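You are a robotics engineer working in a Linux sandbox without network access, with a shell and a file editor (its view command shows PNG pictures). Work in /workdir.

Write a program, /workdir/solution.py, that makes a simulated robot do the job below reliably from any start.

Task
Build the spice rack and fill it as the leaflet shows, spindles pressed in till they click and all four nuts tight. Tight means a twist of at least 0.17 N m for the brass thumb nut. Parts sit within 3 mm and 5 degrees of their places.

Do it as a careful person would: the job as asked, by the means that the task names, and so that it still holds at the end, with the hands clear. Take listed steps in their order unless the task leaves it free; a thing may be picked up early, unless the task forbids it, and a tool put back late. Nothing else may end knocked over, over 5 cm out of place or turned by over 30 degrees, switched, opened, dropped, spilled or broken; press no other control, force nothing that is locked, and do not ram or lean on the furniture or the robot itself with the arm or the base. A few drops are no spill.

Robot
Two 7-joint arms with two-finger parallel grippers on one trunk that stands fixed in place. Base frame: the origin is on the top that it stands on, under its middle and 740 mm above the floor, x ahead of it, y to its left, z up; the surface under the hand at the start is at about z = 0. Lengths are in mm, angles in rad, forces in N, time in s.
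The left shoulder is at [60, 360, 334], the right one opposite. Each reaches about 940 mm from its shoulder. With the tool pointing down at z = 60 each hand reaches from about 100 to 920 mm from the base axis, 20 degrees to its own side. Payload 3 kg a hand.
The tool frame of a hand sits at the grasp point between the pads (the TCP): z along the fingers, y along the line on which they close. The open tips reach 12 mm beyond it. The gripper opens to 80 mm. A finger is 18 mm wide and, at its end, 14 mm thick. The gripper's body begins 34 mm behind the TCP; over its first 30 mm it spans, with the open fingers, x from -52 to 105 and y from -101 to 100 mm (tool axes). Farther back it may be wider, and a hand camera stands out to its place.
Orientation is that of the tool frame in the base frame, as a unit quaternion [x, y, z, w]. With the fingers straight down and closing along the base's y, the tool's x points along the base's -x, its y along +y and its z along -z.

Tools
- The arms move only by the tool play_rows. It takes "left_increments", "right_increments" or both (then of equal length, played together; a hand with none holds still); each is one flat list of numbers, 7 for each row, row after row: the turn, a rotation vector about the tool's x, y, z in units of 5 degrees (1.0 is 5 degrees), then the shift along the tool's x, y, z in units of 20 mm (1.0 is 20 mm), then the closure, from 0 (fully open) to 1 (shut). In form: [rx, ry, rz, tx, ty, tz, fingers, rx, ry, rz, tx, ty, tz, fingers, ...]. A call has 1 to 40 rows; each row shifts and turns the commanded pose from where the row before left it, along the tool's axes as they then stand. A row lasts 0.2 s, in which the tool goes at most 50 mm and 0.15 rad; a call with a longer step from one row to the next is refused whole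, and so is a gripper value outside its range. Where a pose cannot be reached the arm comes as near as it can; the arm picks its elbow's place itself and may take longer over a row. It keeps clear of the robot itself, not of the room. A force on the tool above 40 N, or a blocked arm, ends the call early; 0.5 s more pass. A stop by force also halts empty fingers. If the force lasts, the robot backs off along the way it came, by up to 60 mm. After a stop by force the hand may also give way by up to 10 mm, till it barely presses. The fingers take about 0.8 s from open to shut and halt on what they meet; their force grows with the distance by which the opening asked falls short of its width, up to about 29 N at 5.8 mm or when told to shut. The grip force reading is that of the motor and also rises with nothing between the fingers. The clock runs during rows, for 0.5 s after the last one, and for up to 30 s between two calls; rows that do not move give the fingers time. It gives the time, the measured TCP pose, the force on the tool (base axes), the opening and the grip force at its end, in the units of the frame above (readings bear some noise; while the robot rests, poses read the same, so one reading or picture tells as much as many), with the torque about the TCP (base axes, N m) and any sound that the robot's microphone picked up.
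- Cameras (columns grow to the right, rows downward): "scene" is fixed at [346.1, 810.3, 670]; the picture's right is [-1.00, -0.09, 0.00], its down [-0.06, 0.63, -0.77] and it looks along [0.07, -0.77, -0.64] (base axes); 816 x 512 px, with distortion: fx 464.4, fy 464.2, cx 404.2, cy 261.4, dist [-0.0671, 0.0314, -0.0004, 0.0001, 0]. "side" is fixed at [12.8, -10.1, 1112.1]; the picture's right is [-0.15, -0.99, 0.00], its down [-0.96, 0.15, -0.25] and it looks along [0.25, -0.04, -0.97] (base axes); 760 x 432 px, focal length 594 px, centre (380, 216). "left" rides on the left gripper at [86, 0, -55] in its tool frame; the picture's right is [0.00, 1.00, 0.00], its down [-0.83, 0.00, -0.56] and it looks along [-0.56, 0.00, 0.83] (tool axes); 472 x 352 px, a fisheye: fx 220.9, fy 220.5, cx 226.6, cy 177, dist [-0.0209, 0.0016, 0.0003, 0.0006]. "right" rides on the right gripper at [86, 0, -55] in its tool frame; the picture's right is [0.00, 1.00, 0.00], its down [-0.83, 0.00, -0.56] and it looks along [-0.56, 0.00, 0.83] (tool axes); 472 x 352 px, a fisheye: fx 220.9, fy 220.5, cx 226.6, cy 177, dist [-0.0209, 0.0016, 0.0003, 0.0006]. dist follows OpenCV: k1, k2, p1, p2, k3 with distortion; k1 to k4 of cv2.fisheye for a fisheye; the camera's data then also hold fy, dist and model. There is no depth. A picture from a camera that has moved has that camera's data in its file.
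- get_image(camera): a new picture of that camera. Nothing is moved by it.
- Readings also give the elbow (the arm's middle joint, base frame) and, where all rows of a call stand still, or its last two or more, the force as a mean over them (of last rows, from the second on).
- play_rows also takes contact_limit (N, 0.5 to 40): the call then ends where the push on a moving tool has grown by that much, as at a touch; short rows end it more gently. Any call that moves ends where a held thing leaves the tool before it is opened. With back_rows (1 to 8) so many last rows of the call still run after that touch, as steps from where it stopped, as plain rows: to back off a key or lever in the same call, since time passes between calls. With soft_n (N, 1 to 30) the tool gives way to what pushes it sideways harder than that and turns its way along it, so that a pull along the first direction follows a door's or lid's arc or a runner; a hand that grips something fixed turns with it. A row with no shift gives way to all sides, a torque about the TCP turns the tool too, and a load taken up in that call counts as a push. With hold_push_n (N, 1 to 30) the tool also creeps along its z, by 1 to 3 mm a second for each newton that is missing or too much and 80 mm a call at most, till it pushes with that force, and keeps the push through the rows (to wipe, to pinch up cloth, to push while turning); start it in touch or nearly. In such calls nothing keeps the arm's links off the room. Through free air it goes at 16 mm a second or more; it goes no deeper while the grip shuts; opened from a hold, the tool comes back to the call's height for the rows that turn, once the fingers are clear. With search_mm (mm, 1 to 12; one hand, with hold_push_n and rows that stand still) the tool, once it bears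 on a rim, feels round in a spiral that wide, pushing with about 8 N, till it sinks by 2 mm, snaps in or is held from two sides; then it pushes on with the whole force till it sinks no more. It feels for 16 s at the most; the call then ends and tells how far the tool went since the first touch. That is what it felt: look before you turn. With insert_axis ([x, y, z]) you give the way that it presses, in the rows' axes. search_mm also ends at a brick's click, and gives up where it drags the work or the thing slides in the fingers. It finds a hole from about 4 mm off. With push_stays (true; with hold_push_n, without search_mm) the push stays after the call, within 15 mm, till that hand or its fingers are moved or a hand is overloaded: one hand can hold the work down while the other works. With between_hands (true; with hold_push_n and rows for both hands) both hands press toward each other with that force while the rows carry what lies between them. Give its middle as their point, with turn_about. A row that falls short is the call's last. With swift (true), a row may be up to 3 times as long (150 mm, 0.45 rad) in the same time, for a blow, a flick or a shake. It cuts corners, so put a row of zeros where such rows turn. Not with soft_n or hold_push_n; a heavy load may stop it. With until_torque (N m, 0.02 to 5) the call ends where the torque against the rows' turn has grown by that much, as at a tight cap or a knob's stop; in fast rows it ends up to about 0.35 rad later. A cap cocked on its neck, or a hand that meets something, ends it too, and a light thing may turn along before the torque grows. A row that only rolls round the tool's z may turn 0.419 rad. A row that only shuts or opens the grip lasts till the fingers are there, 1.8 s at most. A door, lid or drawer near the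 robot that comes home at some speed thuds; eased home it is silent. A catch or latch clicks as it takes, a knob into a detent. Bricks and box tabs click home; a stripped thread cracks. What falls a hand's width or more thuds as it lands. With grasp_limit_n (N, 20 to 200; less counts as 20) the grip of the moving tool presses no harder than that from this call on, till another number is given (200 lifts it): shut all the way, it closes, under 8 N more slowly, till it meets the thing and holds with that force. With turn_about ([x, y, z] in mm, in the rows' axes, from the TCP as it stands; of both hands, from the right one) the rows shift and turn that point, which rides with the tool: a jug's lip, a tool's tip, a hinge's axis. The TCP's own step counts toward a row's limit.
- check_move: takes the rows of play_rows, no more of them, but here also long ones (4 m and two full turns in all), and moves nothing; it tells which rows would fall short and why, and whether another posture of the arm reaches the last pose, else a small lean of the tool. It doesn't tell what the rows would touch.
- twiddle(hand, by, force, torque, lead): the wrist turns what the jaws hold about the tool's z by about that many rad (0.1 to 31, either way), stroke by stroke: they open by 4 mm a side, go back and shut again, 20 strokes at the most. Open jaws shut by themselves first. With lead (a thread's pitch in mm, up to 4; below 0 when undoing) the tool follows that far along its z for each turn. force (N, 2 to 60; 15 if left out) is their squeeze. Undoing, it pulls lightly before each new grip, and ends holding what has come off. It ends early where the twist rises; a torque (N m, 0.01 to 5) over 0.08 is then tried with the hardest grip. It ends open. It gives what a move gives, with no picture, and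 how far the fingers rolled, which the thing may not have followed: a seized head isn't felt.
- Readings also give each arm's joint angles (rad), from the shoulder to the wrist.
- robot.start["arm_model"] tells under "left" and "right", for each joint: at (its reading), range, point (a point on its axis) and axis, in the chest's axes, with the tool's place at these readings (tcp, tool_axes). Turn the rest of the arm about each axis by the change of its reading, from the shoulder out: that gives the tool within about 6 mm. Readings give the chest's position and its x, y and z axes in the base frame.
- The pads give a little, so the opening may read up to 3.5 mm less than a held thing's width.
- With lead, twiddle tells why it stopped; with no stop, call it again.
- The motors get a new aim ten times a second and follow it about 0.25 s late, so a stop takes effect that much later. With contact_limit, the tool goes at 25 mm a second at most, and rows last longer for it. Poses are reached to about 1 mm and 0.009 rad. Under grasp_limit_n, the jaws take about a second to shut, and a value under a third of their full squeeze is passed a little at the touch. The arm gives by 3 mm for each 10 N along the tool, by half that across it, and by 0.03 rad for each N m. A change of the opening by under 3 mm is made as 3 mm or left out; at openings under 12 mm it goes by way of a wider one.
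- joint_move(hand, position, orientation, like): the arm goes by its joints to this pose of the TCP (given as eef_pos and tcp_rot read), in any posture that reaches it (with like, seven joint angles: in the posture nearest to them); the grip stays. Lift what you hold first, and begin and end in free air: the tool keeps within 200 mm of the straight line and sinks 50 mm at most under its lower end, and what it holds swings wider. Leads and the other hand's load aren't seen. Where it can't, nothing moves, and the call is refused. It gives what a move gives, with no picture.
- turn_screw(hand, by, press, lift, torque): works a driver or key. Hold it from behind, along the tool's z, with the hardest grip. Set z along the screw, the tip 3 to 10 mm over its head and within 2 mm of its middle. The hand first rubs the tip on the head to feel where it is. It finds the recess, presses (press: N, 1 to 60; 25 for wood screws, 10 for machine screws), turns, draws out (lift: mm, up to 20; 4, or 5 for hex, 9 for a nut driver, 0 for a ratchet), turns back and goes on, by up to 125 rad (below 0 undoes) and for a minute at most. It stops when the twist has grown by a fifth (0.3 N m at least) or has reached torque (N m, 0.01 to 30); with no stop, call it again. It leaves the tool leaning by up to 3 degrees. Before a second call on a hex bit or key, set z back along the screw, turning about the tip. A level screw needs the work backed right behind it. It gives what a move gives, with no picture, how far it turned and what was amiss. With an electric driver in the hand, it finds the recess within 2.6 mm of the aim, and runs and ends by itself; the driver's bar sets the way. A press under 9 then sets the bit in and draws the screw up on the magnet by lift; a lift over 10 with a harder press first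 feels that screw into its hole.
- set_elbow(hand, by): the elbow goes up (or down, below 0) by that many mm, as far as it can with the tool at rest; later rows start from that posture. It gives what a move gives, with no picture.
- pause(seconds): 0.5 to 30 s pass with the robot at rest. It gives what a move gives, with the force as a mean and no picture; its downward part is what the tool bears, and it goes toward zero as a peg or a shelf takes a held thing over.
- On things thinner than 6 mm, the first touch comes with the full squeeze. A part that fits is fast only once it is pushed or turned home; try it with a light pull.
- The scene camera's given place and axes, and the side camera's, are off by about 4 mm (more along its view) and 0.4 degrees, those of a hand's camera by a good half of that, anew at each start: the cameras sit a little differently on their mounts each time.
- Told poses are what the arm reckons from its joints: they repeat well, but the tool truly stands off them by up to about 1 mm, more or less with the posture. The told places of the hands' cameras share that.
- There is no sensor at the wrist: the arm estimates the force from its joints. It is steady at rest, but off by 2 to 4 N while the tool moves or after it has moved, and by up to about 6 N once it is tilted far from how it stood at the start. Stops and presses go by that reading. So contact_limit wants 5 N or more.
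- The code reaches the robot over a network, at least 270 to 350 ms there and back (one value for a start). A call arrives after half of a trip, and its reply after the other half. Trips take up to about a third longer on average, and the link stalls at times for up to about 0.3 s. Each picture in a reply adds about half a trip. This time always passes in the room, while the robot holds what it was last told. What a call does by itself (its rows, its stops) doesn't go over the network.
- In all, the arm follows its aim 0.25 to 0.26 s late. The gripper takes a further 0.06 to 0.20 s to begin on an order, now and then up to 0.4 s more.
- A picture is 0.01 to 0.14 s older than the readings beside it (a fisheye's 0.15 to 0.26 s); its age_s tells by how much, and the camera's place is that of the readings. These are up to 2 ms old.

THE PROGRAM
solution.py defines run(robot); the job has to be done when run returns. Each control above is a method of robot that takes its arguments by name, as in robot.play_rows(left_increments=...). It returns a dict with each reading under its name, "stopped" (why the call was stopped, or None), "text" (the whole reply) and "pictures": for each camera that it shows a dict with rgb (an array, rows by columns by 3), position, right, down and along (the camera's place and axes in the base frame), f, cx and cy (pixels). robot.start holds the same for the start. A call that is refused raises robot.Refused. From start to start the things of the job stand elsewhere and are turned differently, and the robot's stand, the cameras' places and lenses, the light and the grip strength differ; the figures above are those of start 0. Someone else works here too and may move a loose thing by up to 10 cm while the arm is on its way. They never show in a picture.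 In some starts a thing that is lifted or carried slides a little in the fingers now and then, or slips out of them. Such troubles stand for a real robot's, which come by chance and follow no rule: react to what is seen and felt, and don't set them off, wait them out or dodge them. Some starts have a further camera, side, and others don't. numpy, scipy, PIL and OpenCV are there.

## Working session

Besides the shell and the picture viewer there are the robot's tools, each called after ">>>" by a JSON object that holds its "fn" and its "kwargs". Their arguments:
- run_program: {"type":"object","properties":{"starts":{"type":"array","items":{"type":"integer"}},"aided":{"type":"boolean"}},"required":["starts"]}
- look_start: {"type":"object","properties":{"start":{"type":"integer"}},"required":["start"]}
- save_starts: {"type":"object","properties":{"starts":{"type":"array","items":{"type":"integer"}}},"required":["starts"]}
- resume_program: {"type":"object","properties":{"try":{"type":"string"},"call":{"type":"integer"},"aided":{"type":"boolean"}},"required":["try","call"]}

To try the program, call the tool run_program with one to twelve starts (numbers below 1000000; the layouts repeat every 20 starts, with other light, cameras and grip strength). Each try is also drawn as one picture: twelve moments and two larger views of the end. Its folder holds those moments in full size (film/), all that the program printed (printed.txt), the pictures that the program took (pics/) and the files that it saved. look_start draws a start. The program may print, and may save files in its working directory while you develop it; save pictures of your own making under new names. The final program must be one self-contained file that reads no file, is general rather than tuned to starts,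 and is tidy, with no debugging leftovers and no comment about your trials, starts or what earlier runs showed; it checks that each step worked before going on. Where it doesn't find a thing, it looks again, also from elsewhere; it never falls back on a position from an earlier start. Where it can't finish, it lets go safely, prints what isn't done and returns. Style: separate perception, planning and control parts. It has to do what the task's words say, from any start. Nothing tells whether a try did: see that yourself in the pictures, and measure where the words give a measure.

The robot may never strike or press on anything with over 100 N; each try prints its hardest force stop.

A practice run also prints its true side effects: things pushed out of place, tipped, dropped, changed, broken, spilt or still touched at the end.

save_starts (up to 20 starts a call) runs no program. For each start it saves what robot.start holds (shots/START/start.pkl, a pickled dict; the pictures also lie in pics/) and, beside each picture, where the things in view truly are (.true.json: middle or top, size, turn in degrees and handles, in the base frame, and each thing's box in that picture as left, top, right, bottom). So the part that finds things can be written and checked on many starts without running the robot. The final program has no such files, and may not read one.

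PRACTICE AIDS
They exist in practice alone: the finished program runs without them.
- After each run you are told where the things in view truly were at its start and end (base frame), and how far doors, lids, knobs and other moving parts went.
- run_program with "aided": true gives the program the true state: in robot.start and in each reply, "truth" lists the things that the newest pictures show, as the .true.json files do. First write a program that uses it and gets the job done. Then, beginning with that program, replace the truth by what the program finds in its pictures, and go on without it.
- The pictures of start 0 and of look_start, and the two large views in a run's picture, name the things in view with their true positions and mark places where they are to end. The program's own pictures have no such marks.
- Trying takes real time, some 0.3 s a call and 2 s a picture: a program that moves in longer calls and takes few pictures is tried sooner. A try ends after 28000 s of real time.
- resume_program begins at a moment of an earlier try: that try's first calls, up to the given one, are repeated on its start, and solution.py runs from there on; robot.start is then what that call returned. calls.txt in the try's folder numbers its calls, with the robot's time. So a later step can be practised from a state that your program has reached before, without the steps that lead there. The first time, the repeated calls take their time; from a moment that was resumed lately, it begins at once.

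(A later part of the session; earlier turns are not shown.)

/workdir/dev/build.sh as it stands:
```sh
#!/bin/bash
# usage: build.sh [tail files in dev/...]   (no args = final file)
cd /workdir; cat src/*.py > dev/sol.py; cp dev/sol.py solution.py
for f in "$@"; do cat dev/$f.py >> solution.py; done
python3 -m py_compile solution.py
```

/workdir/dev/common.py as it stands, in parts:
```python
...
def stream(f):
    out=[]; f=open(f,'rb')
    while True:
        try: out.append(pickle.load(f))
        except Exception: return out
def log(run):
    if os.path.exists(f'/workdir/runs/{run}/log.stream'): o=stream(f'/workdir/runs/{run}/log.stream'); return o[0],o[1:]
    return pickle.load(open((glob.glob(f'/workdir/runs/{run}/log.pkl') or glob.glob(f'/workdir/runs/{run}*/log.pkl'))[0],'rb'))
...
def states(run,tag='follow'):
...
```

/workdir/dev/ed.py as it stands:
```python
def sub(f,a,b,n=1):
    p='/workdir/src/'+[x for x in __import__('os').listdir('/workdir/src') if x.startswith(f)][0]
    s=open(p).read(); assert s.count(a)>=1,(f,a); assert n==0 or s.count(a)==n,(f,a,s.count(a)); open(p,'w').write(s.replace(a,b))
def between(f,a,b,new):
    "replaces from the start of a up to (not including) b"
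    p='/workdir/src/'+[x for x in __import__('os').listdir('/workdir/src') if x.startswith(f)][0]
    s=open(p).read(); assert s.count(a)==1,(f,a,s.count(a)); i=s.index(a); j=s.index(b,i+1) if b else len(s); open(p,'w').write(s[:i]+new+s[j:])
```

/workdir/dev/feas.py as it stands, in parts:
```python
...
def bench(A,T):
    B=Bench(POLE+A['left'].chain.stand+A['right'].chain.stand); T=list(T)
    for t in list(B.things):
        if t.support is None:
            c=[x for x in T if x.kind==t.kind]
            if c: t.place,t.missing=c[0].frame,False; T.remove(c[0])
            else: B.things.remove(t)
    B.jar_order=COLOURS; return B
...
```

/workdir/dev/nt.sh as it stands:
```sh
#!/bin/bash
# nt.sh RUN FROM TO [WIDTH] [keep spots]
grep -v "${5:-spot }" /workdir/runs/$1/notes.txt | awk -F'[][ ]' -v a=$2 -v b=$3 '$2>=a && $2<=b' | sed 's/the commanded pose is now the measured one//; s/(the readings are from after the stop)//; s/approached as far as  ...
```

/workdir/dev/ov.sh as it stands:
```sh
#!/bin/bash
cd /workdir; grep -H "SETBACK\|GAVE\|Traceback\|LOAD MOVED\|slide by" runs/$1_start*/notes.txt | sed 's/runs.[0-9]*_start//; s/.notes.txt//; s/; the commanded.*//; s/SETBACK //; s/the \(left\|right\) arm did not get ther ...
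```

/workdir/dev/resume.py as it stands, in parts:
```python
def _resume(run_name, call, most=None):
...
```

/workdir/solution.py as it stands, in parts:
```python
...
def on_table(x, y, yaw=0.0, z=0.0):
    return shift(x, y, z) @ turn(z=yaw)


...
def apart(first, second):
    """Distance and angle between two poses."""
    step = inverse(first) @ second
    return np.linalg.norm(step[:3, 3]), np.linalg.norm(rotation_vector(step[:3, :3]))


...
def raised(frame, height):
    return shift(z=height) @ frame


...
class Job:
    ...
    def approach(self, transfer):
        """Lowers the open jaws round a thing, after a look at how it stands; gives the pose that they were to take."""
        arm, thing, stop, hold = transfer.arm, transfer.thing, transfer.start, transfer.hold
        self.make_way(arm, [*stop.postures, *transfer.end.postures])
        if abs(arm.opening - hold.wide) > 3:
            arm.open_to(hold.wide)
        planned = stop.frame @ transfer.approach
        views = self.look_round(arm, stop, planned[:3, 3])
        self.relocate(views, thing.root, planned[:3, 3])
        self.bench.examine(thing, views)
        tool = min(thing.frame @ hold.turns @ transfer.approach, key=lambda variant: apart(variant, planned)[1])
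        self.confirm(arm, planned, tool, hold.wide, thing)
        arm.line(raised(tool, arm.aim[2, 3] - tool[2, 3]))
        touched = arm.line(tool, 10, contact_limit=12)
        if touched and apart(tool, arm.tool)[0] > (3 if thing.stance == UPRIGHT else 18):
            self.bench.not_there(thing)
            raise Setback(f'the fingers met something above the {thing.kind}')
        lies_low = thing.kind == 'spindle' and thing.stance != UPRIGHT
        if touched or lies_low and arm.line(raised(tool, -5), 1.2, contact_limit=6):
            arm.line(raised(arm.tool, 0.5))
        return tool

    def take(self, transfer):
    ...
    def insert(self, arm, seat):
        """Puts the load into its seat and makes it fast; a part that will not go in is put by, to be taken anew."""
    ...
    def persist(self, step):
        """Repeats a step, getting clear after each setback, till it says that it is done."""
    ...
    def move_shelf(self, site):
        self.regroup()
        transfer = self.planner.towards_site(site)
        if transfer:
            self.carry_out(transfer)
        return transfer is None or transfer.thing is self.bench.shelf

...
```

```bash
cd /workdir; python3 dev/final.py >/dev/null; dev/ov.sh 053 | cut -c1-420; grep -B1 "passed its limit" runs/053_*/notes.txt | sed 's/runs.053_start//; s/.notes.txt//' | cut -c1-120; dev/nt.sh 053_start225 50 330 130 | grep -v "areas\|site \[" | head -60
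```

```text
219  [240]   LOAD MOVED; [339] the spot on the table is not free;
225  [60] left SLIP; [93] the fingers met something above the shelf; [105] the fingers met something above the shelf; [113] the fingers met something above the shelf; [125] the fingers met something above the shelf; [132] the fingers met something above the shelf; [144] the fingers met something above the shelf; [184] the back board did not go in; [205] replan; [211]   LOAD MOVED; [231] the back board did not go in; 
226  [71]   LOAD MOVED; [298] replan; [344] the jaws did not close on the nut; [356] replan; [368] the nut cannot be set down as it is held;
230  [212] the jaws did not close on the grooved rail; [220] replan; [257]   LOAD MOVED; [398] left in row 5 SLIP;
232  [215]   LOAD MOVED; [233] the jaws did not close on the bored rail; [242] replan; [362] the nut did not run down; [370] replan;
233  [87]   LOAD MOVED; [108] right SLIP; [146] replan; [331] the jaws did not close on the nut; [339] the nut is not where it was; [572] left in row 5 SLIP;
234  [204] a pose was out of reach of the left arm; [221] left in row 5 SLIP; [346] the fingers met something above the grooved rail; [353] replan; [592] left in row 2 SLIP;
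235  [82] left in row 5 SLIP; [202]   LOAD MOVED; [207] the end board did not go in; [358] left in row 4 SLIP; [482] the red jar did not go in;
236  [541] replan;
219-[117 261s]   down [0.3 0.8 1.4]
219:[118 263s]     play_rows: heard: snap | stopped in row 7 (right hand): the force on the tool passed its limit at 40 
--
230-[156 340s]   down [0.5 0.2 1. ]
230:[157 342s]     play_rows: heard: snap | stopped in row 7 (right hand): the force on the tool passed its limit at 40 
--
232-[262 596s]   pressed [-0.1 -0.  18.7]
232:[263 612s]     play_rows: the left tool went since the first touch: [-1.7, 4.4, -2.2] | stopped in row 2 (left hand)
--
233-[152 343s]   spot spindle 1 0.72 0.61 [ 336. -116.]
233:[155 352s]     play_rows: stopped in row 4 (left hand): the force on the tool passed its limit at 40 N (the readings
[56 130s] grip 12.9 miss [-0.2 -0. 0.4]
[59 137s] joint_move: stopped (left hand): the held thing left the tool; 
[60 140s] SETBACK the left arm did not get there: stopped (left hand): the held thing left the tool; 
[84 174s] shelf by right cost 0.4 stance 0 tilt 0.0>0.0 x 0 to [ 340. -140.]
[93 198s] SETBACK the fingers met something above the shelf
[94 200s] shelf by left cost 0.8 stance 0 tilt 0.0>0.0 x 0 to [ 340. -140.]
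[105 225s] SETBACK the fingers met something above the shelf
[106 227s] shelf by left cost 0.8 stance 0 tilt 0.0>0.0 x 0 to [ 340. -140.]
[113 244s] SETBACK the fingers met something above the shelf
[114 246s] shelf by right cost 1.2 stance 0 tilt 0.1>0.1 x 0 to [ 340. -140.]
[125 269s] SETBACK the fingers met something above the shelf
[126 271s] shelf by right cost 1.2 stance 0 tilt 0.1>0.1 x 0 to [ 340. -140.]
[132 286s] SETBACK the fingers met something above the shelf
[133 288s] shelf by left cost 1.3 stance 0 tilt 0.0>0.0 x 0 to [ 340. -140.]
[144 313s] SETBACK the fingers met something above the shelf
[145 316s] back board by right cost 1.1 stance 0 tilt 0.0>0.0 x 28
[154 333s] board [0.4 0. 0.2] 0.98
[157 342s] grip 8.7 miss [0.1 0.1 0. ]
[165 354s] load z -0.7 pitch -0.2 0.26>0.69 n35
[168 362s] down [ 0.6 -0.4 13.5]
[169 363s] pressed [ 0.6 -0.3 13.5]
[170 380s] play_rows: the right tool went since the first touch: [2.1, -3.2, -8.3]
[170 380s] felt [ 3.2 -3.2 5.2]
[171 382s] pressed [ 2.6 -3.4 5. ]
[172 391s] play_rows: the right tool went since the first touch: [-1.2, -3.9, -18.6] | stopped in row 2 (right hand): it sank and 
[172 391s] felt [ 1. -7.5 -13.2]
[179 412s] load z -1.4 pitch -0.5 0.02>0.86 n51
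[182 421s] down [-0.6 -0. -1.5]
[184 424s] SETBACK the back board did not go in
[184 424s] back board by left cost 0.1 stance 0 tilt 0.0>0.0 x -28
[197 453s] grip 8.7 miss [-0.3 -0.2 0.2]
[205 465s] load z -7.0 pitch -7.8 0.02>0.75 n32
[205 465s] SETBACK the way down is not as planned
[211 476s] load z -2.5 pitch -4.2 0.13>0.77 n35
[211 476s] LOAD MOVED
[214 484s] down [ 0.2 -0.8 13. ]
[215 486s] pressed [ 0.1 -1.3 12.5]
[216 503s] play_rows: the left tool went since the first touch: [1.1, -5.4, -8.0]
[216 503s] felt [ 2.7 -4.8 4.1]
[217 505s] pressed [ 1.3 -5.4 -4.1]
[226 529s] load z -3.1 pitch -7.4 0.29>0.58 n86
[229 538s] down [-0.7 0.7 -1.9]
[231 541s] SETBACK the back board did not go in
[231 541s] back board by left cost 0.5 stance 0 tilt 0.0>0.0 x -28
[239 557s] grip 8.7 miss [-0. 0.5 -0.3]
[247 568s] load z -2.1 pitch 0.2 0.76>0.96 n180
[247 568s] SETBACK the way down is not as planned
[253 578s] load z 1.4 pitch 0.2 0.64>0.78 n187
[253 578s] SETBACK the nut is not where it was
[286 640s] load z 0.9 pitch 0.4 0.74>0.80 n182
[289 649s] down [-0.6 0.7 12.8]
[290 650s] pressed [-0.5 1. 12.6]
[291 668s] play_rows: the left tool went since the first touch: [5.0, 2.3, -5.6]
[291 668s] felt [-5.2 -1.4 7.1]
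[292 669s] pressed [-4. -1.5 7.2]
[293 684s] play_rows: the left tool went since the first touch: [-2.9, -4.2, -20.7] | stopped in row 2 (left hand): it sank and be
[293 684s] felt [ -0.8 2.2 -12.9]
[303 710s] load z -1.4 pitch 1.8 0.32>0.91 n220
[303 710s] LOAD MOVED
[306 719s] down [-0.8 -0. -1.7]
```

```bash
cd /workdir/dev; dev=1; ./nt.sh 053_start225 40 95 150 zzzz | head -30; cat v1.py; OMP_NUM_THREADS=1 python3 v1.py 053_start225 84 104 390 -70 20 260
```

```text
[48 84s] spot shelf 0 0.92 0.50 [ 307. -174.]
[48 84s] spot shelf 0 0.78 0.29 [ 307. -197.]
[48 84s] spot shelf 0 0.92 0.50 [ 307. -174.]
[48 84s] calibrated [ 2.4 -0.8 -2.8 -0.3 -0.1 -0.2 -0. ] 0.91
[48 84s] spot holder 0 0.81 0.88 [ 365. -501.]
[48 84s] spot holder 0 0.66 0.54 [ 352. -505.]
[48 84s] spot grooved rail 0 0.94 0.86 [463. 221.]
[48 84s] spot grooved rail 0 0.92 0.98 [167. 201.]
[48 84s] spot grooved rail 0 0.87 0.76 [447. 224.]
[48 84s] spot bored rail 0 0.94 0.86 [463. 221.]
[48 84s] spot bored rail 0 0.87 0.76 [447. 224.]
[48 84s] spot bored rail 0 0.83 0.79 [485. 217.]
[48 84s] spot end board 0 0.91 0.90 [ 209. -659.]
[48 84s] spot end board 0 0.85 0.73 [219. 65.]
[48 84s] spot nut 0 0.97 0.95 [326. 96.]
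[48 84s] spot nut 0 0.97 0.99 [367. 41.]
[48 84s] spot nut 0 0.96 0.97 [ 427. -168.]
[48 84s] spot nut 0 0.97 0.95 [326. 96.]
[48 84s] spot nut 0 0.96 0.97 [ 427. -168.]
[48 84s] spot nut 0 0.94 0.97 [ 62. 112.]
[48 84s] spot nut 0 0.96 0.97 [ 427. -168.]
[48 84s] spot nut 0 0.94 0.97 [ 62. 112.]
[48 84s] groove -0.77 holes [-0.02 0.6 ]
[48 84s] hardship 7.9
[48 84s] site [ 340. -140.] 91 0.0 0.0
[48 84s] shelf by left cost 0.0 stance 0 tilt 0.0>0.0 x 0 to [ 340. -140.]
[53 121s] spot shelf 0 0.93 1.00 [ 305. -174.]
[53 121s] spot shelf 0 0.78 0.61 [ 305. -187.]
[53 121s] spot shelf 0 0.91 1.00 [ 305. -174.]
[56 130s] grip 12.9 miss [-0.2 -0. 0.4]
import sys; from common import *; import sol
run=sys.argv[1]; lo,hi=int(sys.argv[2]),int(sys.argv[3]); p=list(map(float,sys.argv[4:7])); size=int(sys.argv[7]) if len(sys.argv)>7 else 150
V,A,st=views(run); ims=[];L=[]
for v in V:
    if lo<=v.call<=hi and v.shows(np.array(p,float)):
        ims.append(crop(v,p,size)); L.append(f'{v.call}{v.name[0]}')
sheet('o.png',ims[:8],4,300/size,L)
```

View /workdir/dev/o.png

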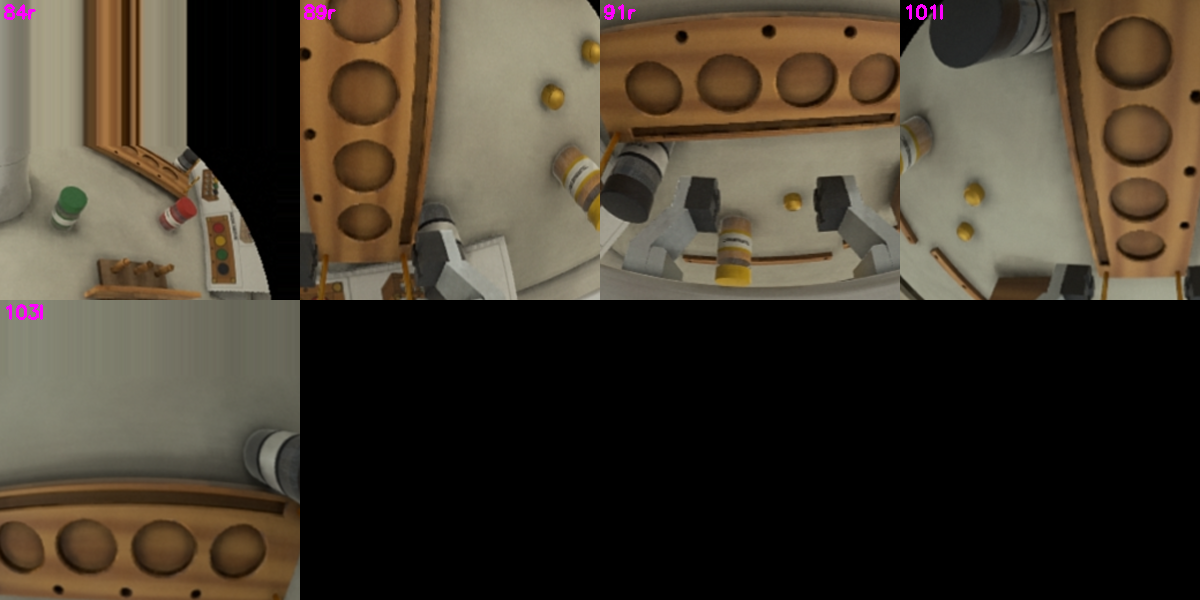

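```bash
cd /workdir/dev; python3 - <<'E'
from common import *
st,it=log('053_start225')
for c in (56,57,58,59,93,105,113,125,132,144):
    n,k,r=it[c-1]; h=k.get('hand') or ('left' if 'left_increments' in k else 'right'); print(c,n,h,np.round(r[h+'_eef_pos'],1),r[h+'_opening'],(r['stopped'] or '')[:40])
for r in stream('/workdir/runs/053_start225/states.stream'):
    if r[1]!='load' and r[0] in (53,84,91,103,143,286):
        print(r[0],[(x[0][:5],np.round(x[1][:2,3]).astype(int).tolist(),x[3]) for x in r[4] if x[0] in('nut','shelf','black jar')])
E
./nt.sh 053_start233 140 160 200 | head; ./nt.sh 053_start232 255 275 200 | head -12;  ./nt.sh 053_start232 340 385 160 | head -24
```

```text
56 play_rows left [ 305.  -173.7   24.9] 12.9 
57 play_rows left [ 305.3 -173.2   44. ] 12.9 
58 play_rows left [ 304.9 -173.8  133.6] 12.9 
59 joint_move left [ 338.8 -141.9  192.1] 0.0 stopped (left hand): the held thing left
93 play_rows right [ 359.1 -135.5   36.6] 40.1 stopped in row 11 (right hand): the forc
105 play_rows left [ 356.8 -135.9   35.8] 39.9 stopped in row 11 (left hand): the force
113 play_rows left [ 357.3 -135.1   36.3] 39.9 stopped in row 11 (left hand): the force
125 play_rows right [ 360.5 -129.2   37.4] 40.1 stopped in row 11 (right hand): the forc
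132 play_rows right [ 360.  -130.1   37.5] 40.1 stopped in row 11 (right hand): the forc
144 play_rows left [ 360.2 -129.9   35.3] 40.1 stopped in row 11 (left hand): the force
53 [('black', [483, -93], np.False_), ('shelf', [305, -174], False), ('nut', [367, 41], False), ('nut', [326, 96], False), ('nut', [427, -168], False), ('nut', [62, 112], False)]
84 [('black', [483, -93], np.False_), ('nut', [367, 41], np.False_), ('nut', [326, 96], np.False_), ('nut', [429, -165], np.False_), ('nut', [62, 112], np.False_), ('shelf', [360, -134], False)]
91 [('black', [483, -93], np.False_), ('nut', [367, 41], np.False_), ('nut', [326, 96], np.False_), ('nut', [429, -165], np.False_), ('nut', [62, 112], np.False_), ('shelf', [360, -134], False)]
103 [('black', [483, -93], np.False_), ('nut', [367, 41], np.False_), ('nut', [326, 96], np.False_), ('nut', [429, -165], np.False_), ('nut', [62, 112], np.False_), ('shelf', [358, -136], False)]
286 [('black', [492, -69], np.False_), ('nut', [369, 43], np.False_), ('nut', [327, 98], np.False_), ('nut', [492, -181], False), ('nut', [62, 112], np.False_), ('shelf', [377, -97], False)]
[146 322s] areas [(0, 65, 460), (1, 69, 1217), (1, 67, 1173), (2, 67, 1159), (2, 66, 1144), (2, 65, 985)]
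[146 322s] SETBACK the way down is not as planned
[146 322s] spindle by left cost 3.2 stance 1 tilt 0.1>0.1 x 8 to [400. 66.]
[155 352s] play_rows: stopped in row 4 (left hand): the force on the tool passed its limit at 40 N ; 
[157 354s] grip 12.6 miss [-0.2 -0. -1.2]
[258 586s] load z 0.8 pitch 0.5 0.96>0.93 n59
[261 594s] down [-0.1 -0. 19. ]
[262 596s] pressed [-0.1 -0. 18.7]
[263 612s] play_rows: the left tool went since the first touch: [-1.7, 4.4, -2.2] | stopped in row 2 (left hand): the force on the tool passed its limit at 40 N ; 
[263 612s] felt [-4. -1.2 -2.2]
[265 615s] nut by right cost 0.1 stance 0 tilt 0.0>0.0 x 0
[341 1088s] nut pose 0 tilt 0.0 0.88
[344 1100s] grip 20.6 miss [ 0.5 0.8 -0.1]
[352 1113s] load z -1.0 pitch 0.0 1.00>0.98 n56
[355 1123s] down [-0.5 -0. 6. ]
[357 1184s] twiddle: rolled: 16.005 | strokes: 6
[357 1184s] nut 16.0 [-1.2 2.9 -0.4]
[359 1246s] twiddle: rolled: 16.005 | strokes: 6
[359 1246s] nut 16.0 [2.1 2.7 2.7]
[361 1286s] twiddle: rolled: 5.603 | strokes: 3 | stopped: the grip shut on nothing
[361 1286s] nut 5.6 [-0.2 0.5 -3.3]
[362 1286s] SETBACK the nut did not run down
[364 1289s] nut by left cost 0.5 stance 0 tilt 0.0>0.0 x 0
[370 1303s] SETBACK the way down is not as planned
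[370 1303s] nut by left cost 0.7 stance 0 tilt 0.0>0.0 x 0
[378 1339s] twiddle: rolled: 0.384 | strokes: 2 | stopped: torque
[378 1339s] nut 0.4 [ 0.1 -0.6 -0.2]
[380 1353s] twiddle: rolled: 0.017 | strokes: 2 | stopped: torque
[381 1354s] yellow jar by right cost 0.8 stance 0 tilt 0.0>0.0 x 0 to [440. 240.]
```

```bash
cd /workdir; python3 - <<'E'
import sys; sys.path.insert(0,'/workdir/dev')
from ed import *
sub('h_','''        """Lowers the open jaws round a thing, after a look at how it stands; gives the pose that they were to take."""
''','''        """Lowers the open jaws round a thing, after a look at how it stands; gives the pose that they were to take.

        A shelf whose pockets the fingertips meet early lies on some part, and is taken as it lies.
        """
''')
sub('h_','''        if touched and apart(tool, arm.tool)[0] > (3 if''','''        if touched and thing is self.bench.shelf:
            tool = raised(tool, min(arm.tool[2, 3] - tool[2, 3], 20))
        if touched and apart(tool, arm.tool)[0] > (3 if''')
E
dev/build.sh devlog resume; cat >> solution.py <<'E'
def FIXUP(job):
    job.persist(lambda: job.move_shelf(on_table(340, -140, np.radians(91))))
_resume('053_start225', 84, 2)
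E
sed -n 82,86p runs/053_start225/calls.txt; grep -c REFUSED runs/053_start225/notes.txt; grep -m2 REFUSED runs/053_start225/notes.txt | cut -c1-50
```

```text
82 171.1 s get_image
83 173.5 s joint_move
84 173.8 s get_image
85 179.3 s play_rows
86 181.6 s joint_move
0
```

>>> {"fn": "resume_program", "kwargs": {"try": "053_start225", "call": 84}}

```text
start 225: the program ran to its end; ended at 1063 s after 502 calls; force stops 0; side effects: none; picture: runs/054_start225/film.png
truly, at the start (base frame, mm): rack shelf board middle [304.0, -175.0, 45.0], turned 91.0 degrees; end board middle [219.0, 65.0, 25.0], turned -4.0 degrees; end board middle [211.0, -658.0, 25.0], turned 65.0 degrees; bored rail middle [169.0, 200.0, 5.0], turned 2.0 degrees; grooved rail middle [463.0, 222.0, 5.0], turned -10.0 degrees; back board middle [365.0, -500.0, 46.0], turned 16.0 degrees; paprika jar middle [435.0, -293.0, 46.0], turned 48.0 degrees; turmeric jar middle [454.0, 82.0, 46.0], turned -27.0 degrees; oregano jar middle [196.0, -395.0, 46.0], turned -108.0 degrees; pepper jar middle [483.0, -92.0, 46.0], turned 116.0 degrees; gallery spindle middle [304.0, -467.0, 40.0], turned -74.0 degrees; gallery spindle middle [352.0, -454.0, 40.0], turned -74.0 degrees; gallery spindle middle [400.0, -440.0, 40.0], turned -74.0 degrees; brass thumb nut middle [326.0, 96.0, 9.0], turned 74.0 degrees; brass thumb nut middle [368.0, 42.0, 9.0], turned 121.0 degrees; brass thumb nut middle [64.0, 112.0, 9.0], turned 78.0 degrees
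truly, at the end (base frame, mm): rack shelf board middle [333.0, -151.0, 45.0], turned -92.0 degrees; end board middle [219.0, 65.0, 25.0], turned -4.0 degrees; end board middle [211.0, -658.0, 25.0], turned 65.0 degrees; bored rail middle [169.0, 200.0, 5.0], turned 2.0 degrees; grooved rail middle [463.0, 222.0, 5.0], turned -10.0 degrees; back board middle [290.0, -149.0, 48.0], turned 87.0 degrees; paprika jar middle [435.0, -293.0, 46.0], turned 48.0 degrees; turmeric jar middle [454.0, 82.0, 46.0], turned -27.0 degrees; oregano jar middle [196.0, -395.0, 46.0], turned -108.0 degrees; pepper jar middle [485.0, -91.0, 46.0], turned 115.0 degrees; gallery spindle middle [304.0, -467.0, 40.0], turned -74.0 degrees; gallery spindle middle [352.0, -454.0, 40.0], turned -74.0 degrees; gallery spindle middle [334.0, 160.0, 7.0], turned -90.0 degrees; brass thumb nut middle [326.0, 96.0, 9.0], turned 74.0 degrees; brass thumb nut middle [368.0, 42.0, 9.0], turned 121.0 degrees; brass thumb nut middle [64.0, 112.0, 9.0], turned 78.0 degrees
Stopped early: the right arm did not get there: stopped in row 2 (right hand): the held thing left the tool; the commanded pose is now the measured one.
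Not done: spindle, spindle, spindle, end board, end board, grooved rail, bored rail, nut, nut, nut, nut, red jar, yellow jar, green jar, black jar
calls 502 sim 1063 real 529 cpu 64
```

```bash
cd /workdir; dev/nt.sh 054_start225 0 60 150 | head -24; sed -n '/^def darkness/,/^def /p' src/c*.py | head -24; grep -h "groove " runs/05[03]*/notes.txt | awk '{print $4}' | tr '\n' ' '
```

```text
[0 0s] shelf by left cost 0.0 stance 0 tilt 0.0>0.0 x 0 to [ 340. -140.]
[13 199s] grip 13.5 miss [ 0.2 -0.6 -0. ]
[19 208s] load z -2.0 pitch 0.1 0.13>0.85 n236
[22 216s] down [-0.6 -0.6 0.8]
[24 220s] back board by right cost 1.3 stance 0 tilt 0.0>0.0 x 55
[33 237s] board [-0. -0. 0.] 1.00
[36 246s] grip 8.7 miss [ 0.2 0.3 -0.6]
[44 258s] load z -0.7 pitch -0.1 0.13>1.00 n41
[47 266s] down [-0.7 0.2 5.6]
[48 268s] pressed [-0.7 0.1 5.7]
[49 285s] play_rows: the right tool went since the first touch: [1.2, -1.3, -1.5]
[49 285s] felt [-1.4 -1.9 3.9]
[50 287s] pressed [-1.7 -1.6 3.9]
[51 304s] play_rows: the right tool went since the first touch: [-0.7, 0.9, -1.3]
[51 304s] felt [-1. 0.1 2.6]
[52 306s] pressed [-1.1 -0.6 2.5]
[53 307s] SETBACK the back board did not go in
[58 315s] load z -3.6 pitch 0.4 0.00>1.00 n35
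def darkness(views, frame, spots, plain_spots, others):
    """By how much some spots of a part look darker than others that pair with them, as a logarithm."""
    total, weight = 0.0, 1e-30
    points = carry(frame, [spots, plain_spots])
    for view in views:
        ranges = np.linalg.norm(points[0] - view.eye, axis=-1)
        weights = view.sees(points, others).all(0) * ((view.eye[2] - points[0, :, 2]) / ranges ** 2) ** 4
        values = np.log(sample(view.relative()[..., 0].copy(), view.pixels(points)) + 0.05)
        total, weight = total + weights @ (values[1] - values[0]), weight + weights.sum()
    return total / weight


def hole_shown(views, frame, others):
-0.81 -0.73 -0.72 -0.77 0.74 -0.70 0.68 0.76 -0.78 0.76 0.74 -0.75 0.74 -0.77 -0.79 0.73 -0.73 0.70 0.79 -0.78 0.72 0.75 -0.82 0.68 
```

```bash
cd /workdir; ls; ls bak | tail; diff -r src bak/src_052
```

```text
__pycache__
bak
dev
pics
runs
shots
solution.py
src
start0
src_046
src_050
src_052
src_1941
src_ctx4
src_ctx5
src_ctx6
src_ctx7
src_ctx8
src_ctx9a
diff -r src/h_job.py bak/src_052/h_job.py
155,158c155
<         """Lowers the open jaws round a thing, after a look at how it stands; gives the pose that they were to take.
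< 
<         A shelf whose pockets the fingertips meet early lies on some part, and is taken as it lies.
<         """
---
>         """Lowers the open jaws round a thing, after a look at how it stands; gives the pose that they were to take."""
171,172d167
<         if touched and thing is self.bench.shelf:
<             tool = raised(tool, min(arm.tool[2, 3] - tool[2, 3], 20))
```

```bash
cd /workdir; wc -l src/*.py; grep -n "class \|    def \|^def " src/c2_search.py src/h_job.py
```

```text
   147 src/a_geometry.py
   116 src/b_parts.py
   168 src/c0_cameras.py
   143 src/c1_fit.py
   458 src/c2_search.py
   163 src/d_kinematics.py
   183 src/e_planning.py
   654 src/f_grasps.py
   158 src/g_control.py
   586 src/h_job.py
  2776 total
src/c2_search.py:11:class Search:
src/c2_search.py:18:    def __init__(self, views, fixed, area=WHOLE_TABLE):
src/c2_search.py:25:    def leave_out(self, solids):
src/c2_search.py:31:    def _slice(self, view, z, colour):
src/c2_search.py:47:    def footprints(self, colour, low, high):
src/c2_search.py:60:    def peaks(self, scores, count, spacing):
src/c2_search.py:68:    def candidates(self, shape, count, widest_yaw, before=None):
src/c2_search.py:82:        def mean_over(area, values):
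src/c2_search.py:99:    def _jar_pattern(self, colour, frames):
src/c2_search.py:119:    def lying_jars(self, colour, count):
src/c2_search.py:132:    def diagram(self):
src/c2_search.py:151:def darkness(views, frame, spots, plain_spots, others):
src/c2_search.py:163:def hole_shown(views, frame, others):
src/c2_search.py:172:def explained_area(views, solids, others):
src/c2_search.py:186:def bare_share(views, solid, others):
src/c2_search.py:200:def loose_spindle(views, support, others):
src/c2_search.py:230:class Bench:
src/c2_search.py:233:    def __init__(self, fixed):
src/c2_search.py:241:    def of(self, kind):
src/c2_search.py:244:    def missing(self):
src/c2_search.py:247:    def loose(self):
src/c2_search.py:252:    def solids(self, *without):
src/c2_search.py:257:    def surroundings(self, *without):
src/c2_search.py:261:    def outline(self, thing, frame):
src/c2_search.py:267:    def fit(self, thing, frame, views, reaches=(8, 4, 2, 2), **options):
src/c2_search.py:271:    def refine(self, things, views, least_share=0.5):
src/c2_search.py:277:    def calibrate(self, views):
src/c2_search.py:288:    def bareness(self, thing, views):
src/c2_search.py:291:    def take_stock(self, views, wanted):
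src/c2_search.py:309:    def _spot(self, thing, search, reaches):
src/c2_search.py:340:    def spot_on_supports(self, spindle, views_of):
src/c2_search.py:352:    def tell_apart(self, shelf_views, views):
src/c2_search.py:363:    def holes(self, rail, views):
src/c2_search.py:368:    def groove_way(self, rail, views):
src/c2_search.py:377:    def examine(self, thing, views):
src/c2_search.py:387:    def nut_pose(self, nut, views):
src/c2_search.py:398:    def follow_up(self, views, target, point=None):
src/c2_search.py:423:    def place_in_hand(self, thing, views):
src/c2_search.py:444:    def let_fall(self, thing, frame, support, place, seat):
src/c2_search.py:452:    def not_there(self, thing):
src/h_job.py:12:class Changed(Setback):
src/h_job.py:17:class Lost(Setback):
src/h_job.py:22:class OnEdge(Changed):
src/h_job.py:27:class Blocked(Setback):
src/h_job.py:32:def blaming(arm, stop):
src/h_job.py:43:class Job:
src/h_job.py:46:    def __init__(self, robot):
src/h_job.py:56:    def go(self, arm, posture):
src/h_job.py:63:    def make_way(self, arm, postures):
src/h_job.py:69:    def view_from(self, arm, posture):
src/h_job.py:77:    def look_round(self, arm, stop, point):
src/h_job.py:83:    def views_all_round(self, arm, thing):
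src/h_job.py:89:    def survey(self, wanted):
src/h_job.py:106:    def search_supports(self, spindles):
src/h_job.py:117:    def get_bearings(self):
src/h_job.py:140:    def relocate(self, views, target, point=None):
src/h_job.py:145:    def confirm(self, arm, planned, tool, opening, thing):
src/h_job.py:154:    def approach(self, transfer):
src/h_job.py:181:    def take(self, transfer):
src/h_job.py:201:    def grip(self, transfer):
src/h_job.py:216:    def tip_over(self, transfer):
src/h_job.py:231:    def check_grip(self, arm):
src/h_job.py:238:    def measure_load(self, arm, views):
src/h_job.py:246:    def bring(self, arm, goal, seat=None):
src/h_job.py:265:    def lower(self, arm, frame, entry):
src/h_job.py:276:    def height(arm, frame):
src/h_job.py:280:    def let_go(self, arm, place, support=None, seat=None):
src/h_job.py:288:    def rise(self, arm, stop):
src/h_job.py:292:    def put_by(self, arm, spot):
src/h_job.py:306:    def unload(self, arm, stance=None):
src/h_job.py:315:    def insert(self, arm, seat):
src/h_job.py:339:    def push_down(self, arm, frame, enough):
src/h_job.py:345:    def settle(self, arm, frame, seat):
src/h_job.py:357:    def find_hole(self, arm, frame, entry):
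src/h_job.py:369:    def click_home(self, arm, frame, seat):
src/h_job.py:377:    def run_down(self, arm, nut):
src/h_job.py:394:    def tighten(arm):
src/h_job.py:406:    def make_fast(self, arm, thing, stop):
src/h_job.py:414:    def carry_out(self, transfer):
src/h_job.py:435:    def persist(self, step):
src/h_job.py:450:    def get_clear(self):
src/h_job.py:464:    def regroup(self):
src/h_job.py:472:    def move_shelf(self, site):
src/h_job.py:479:    def free_parts(self):
src/h_job.py:486:    def slide(self, transfer, step):
src/h_job.py:501:    def get_at(self, kind):
src/h_job.py:510:    def undone(self):
src/h_job.py:515:    def fetch(self, seat):
src/h_job.py:530:    def fill(self, seat):
src/h_job.py:547:    def do_step(self, seat):
src/h_job.py:554:    def work(self):
src/h_job.py:566:    def withdraw(self):
src/h_job.py:576:def run(robot):
```

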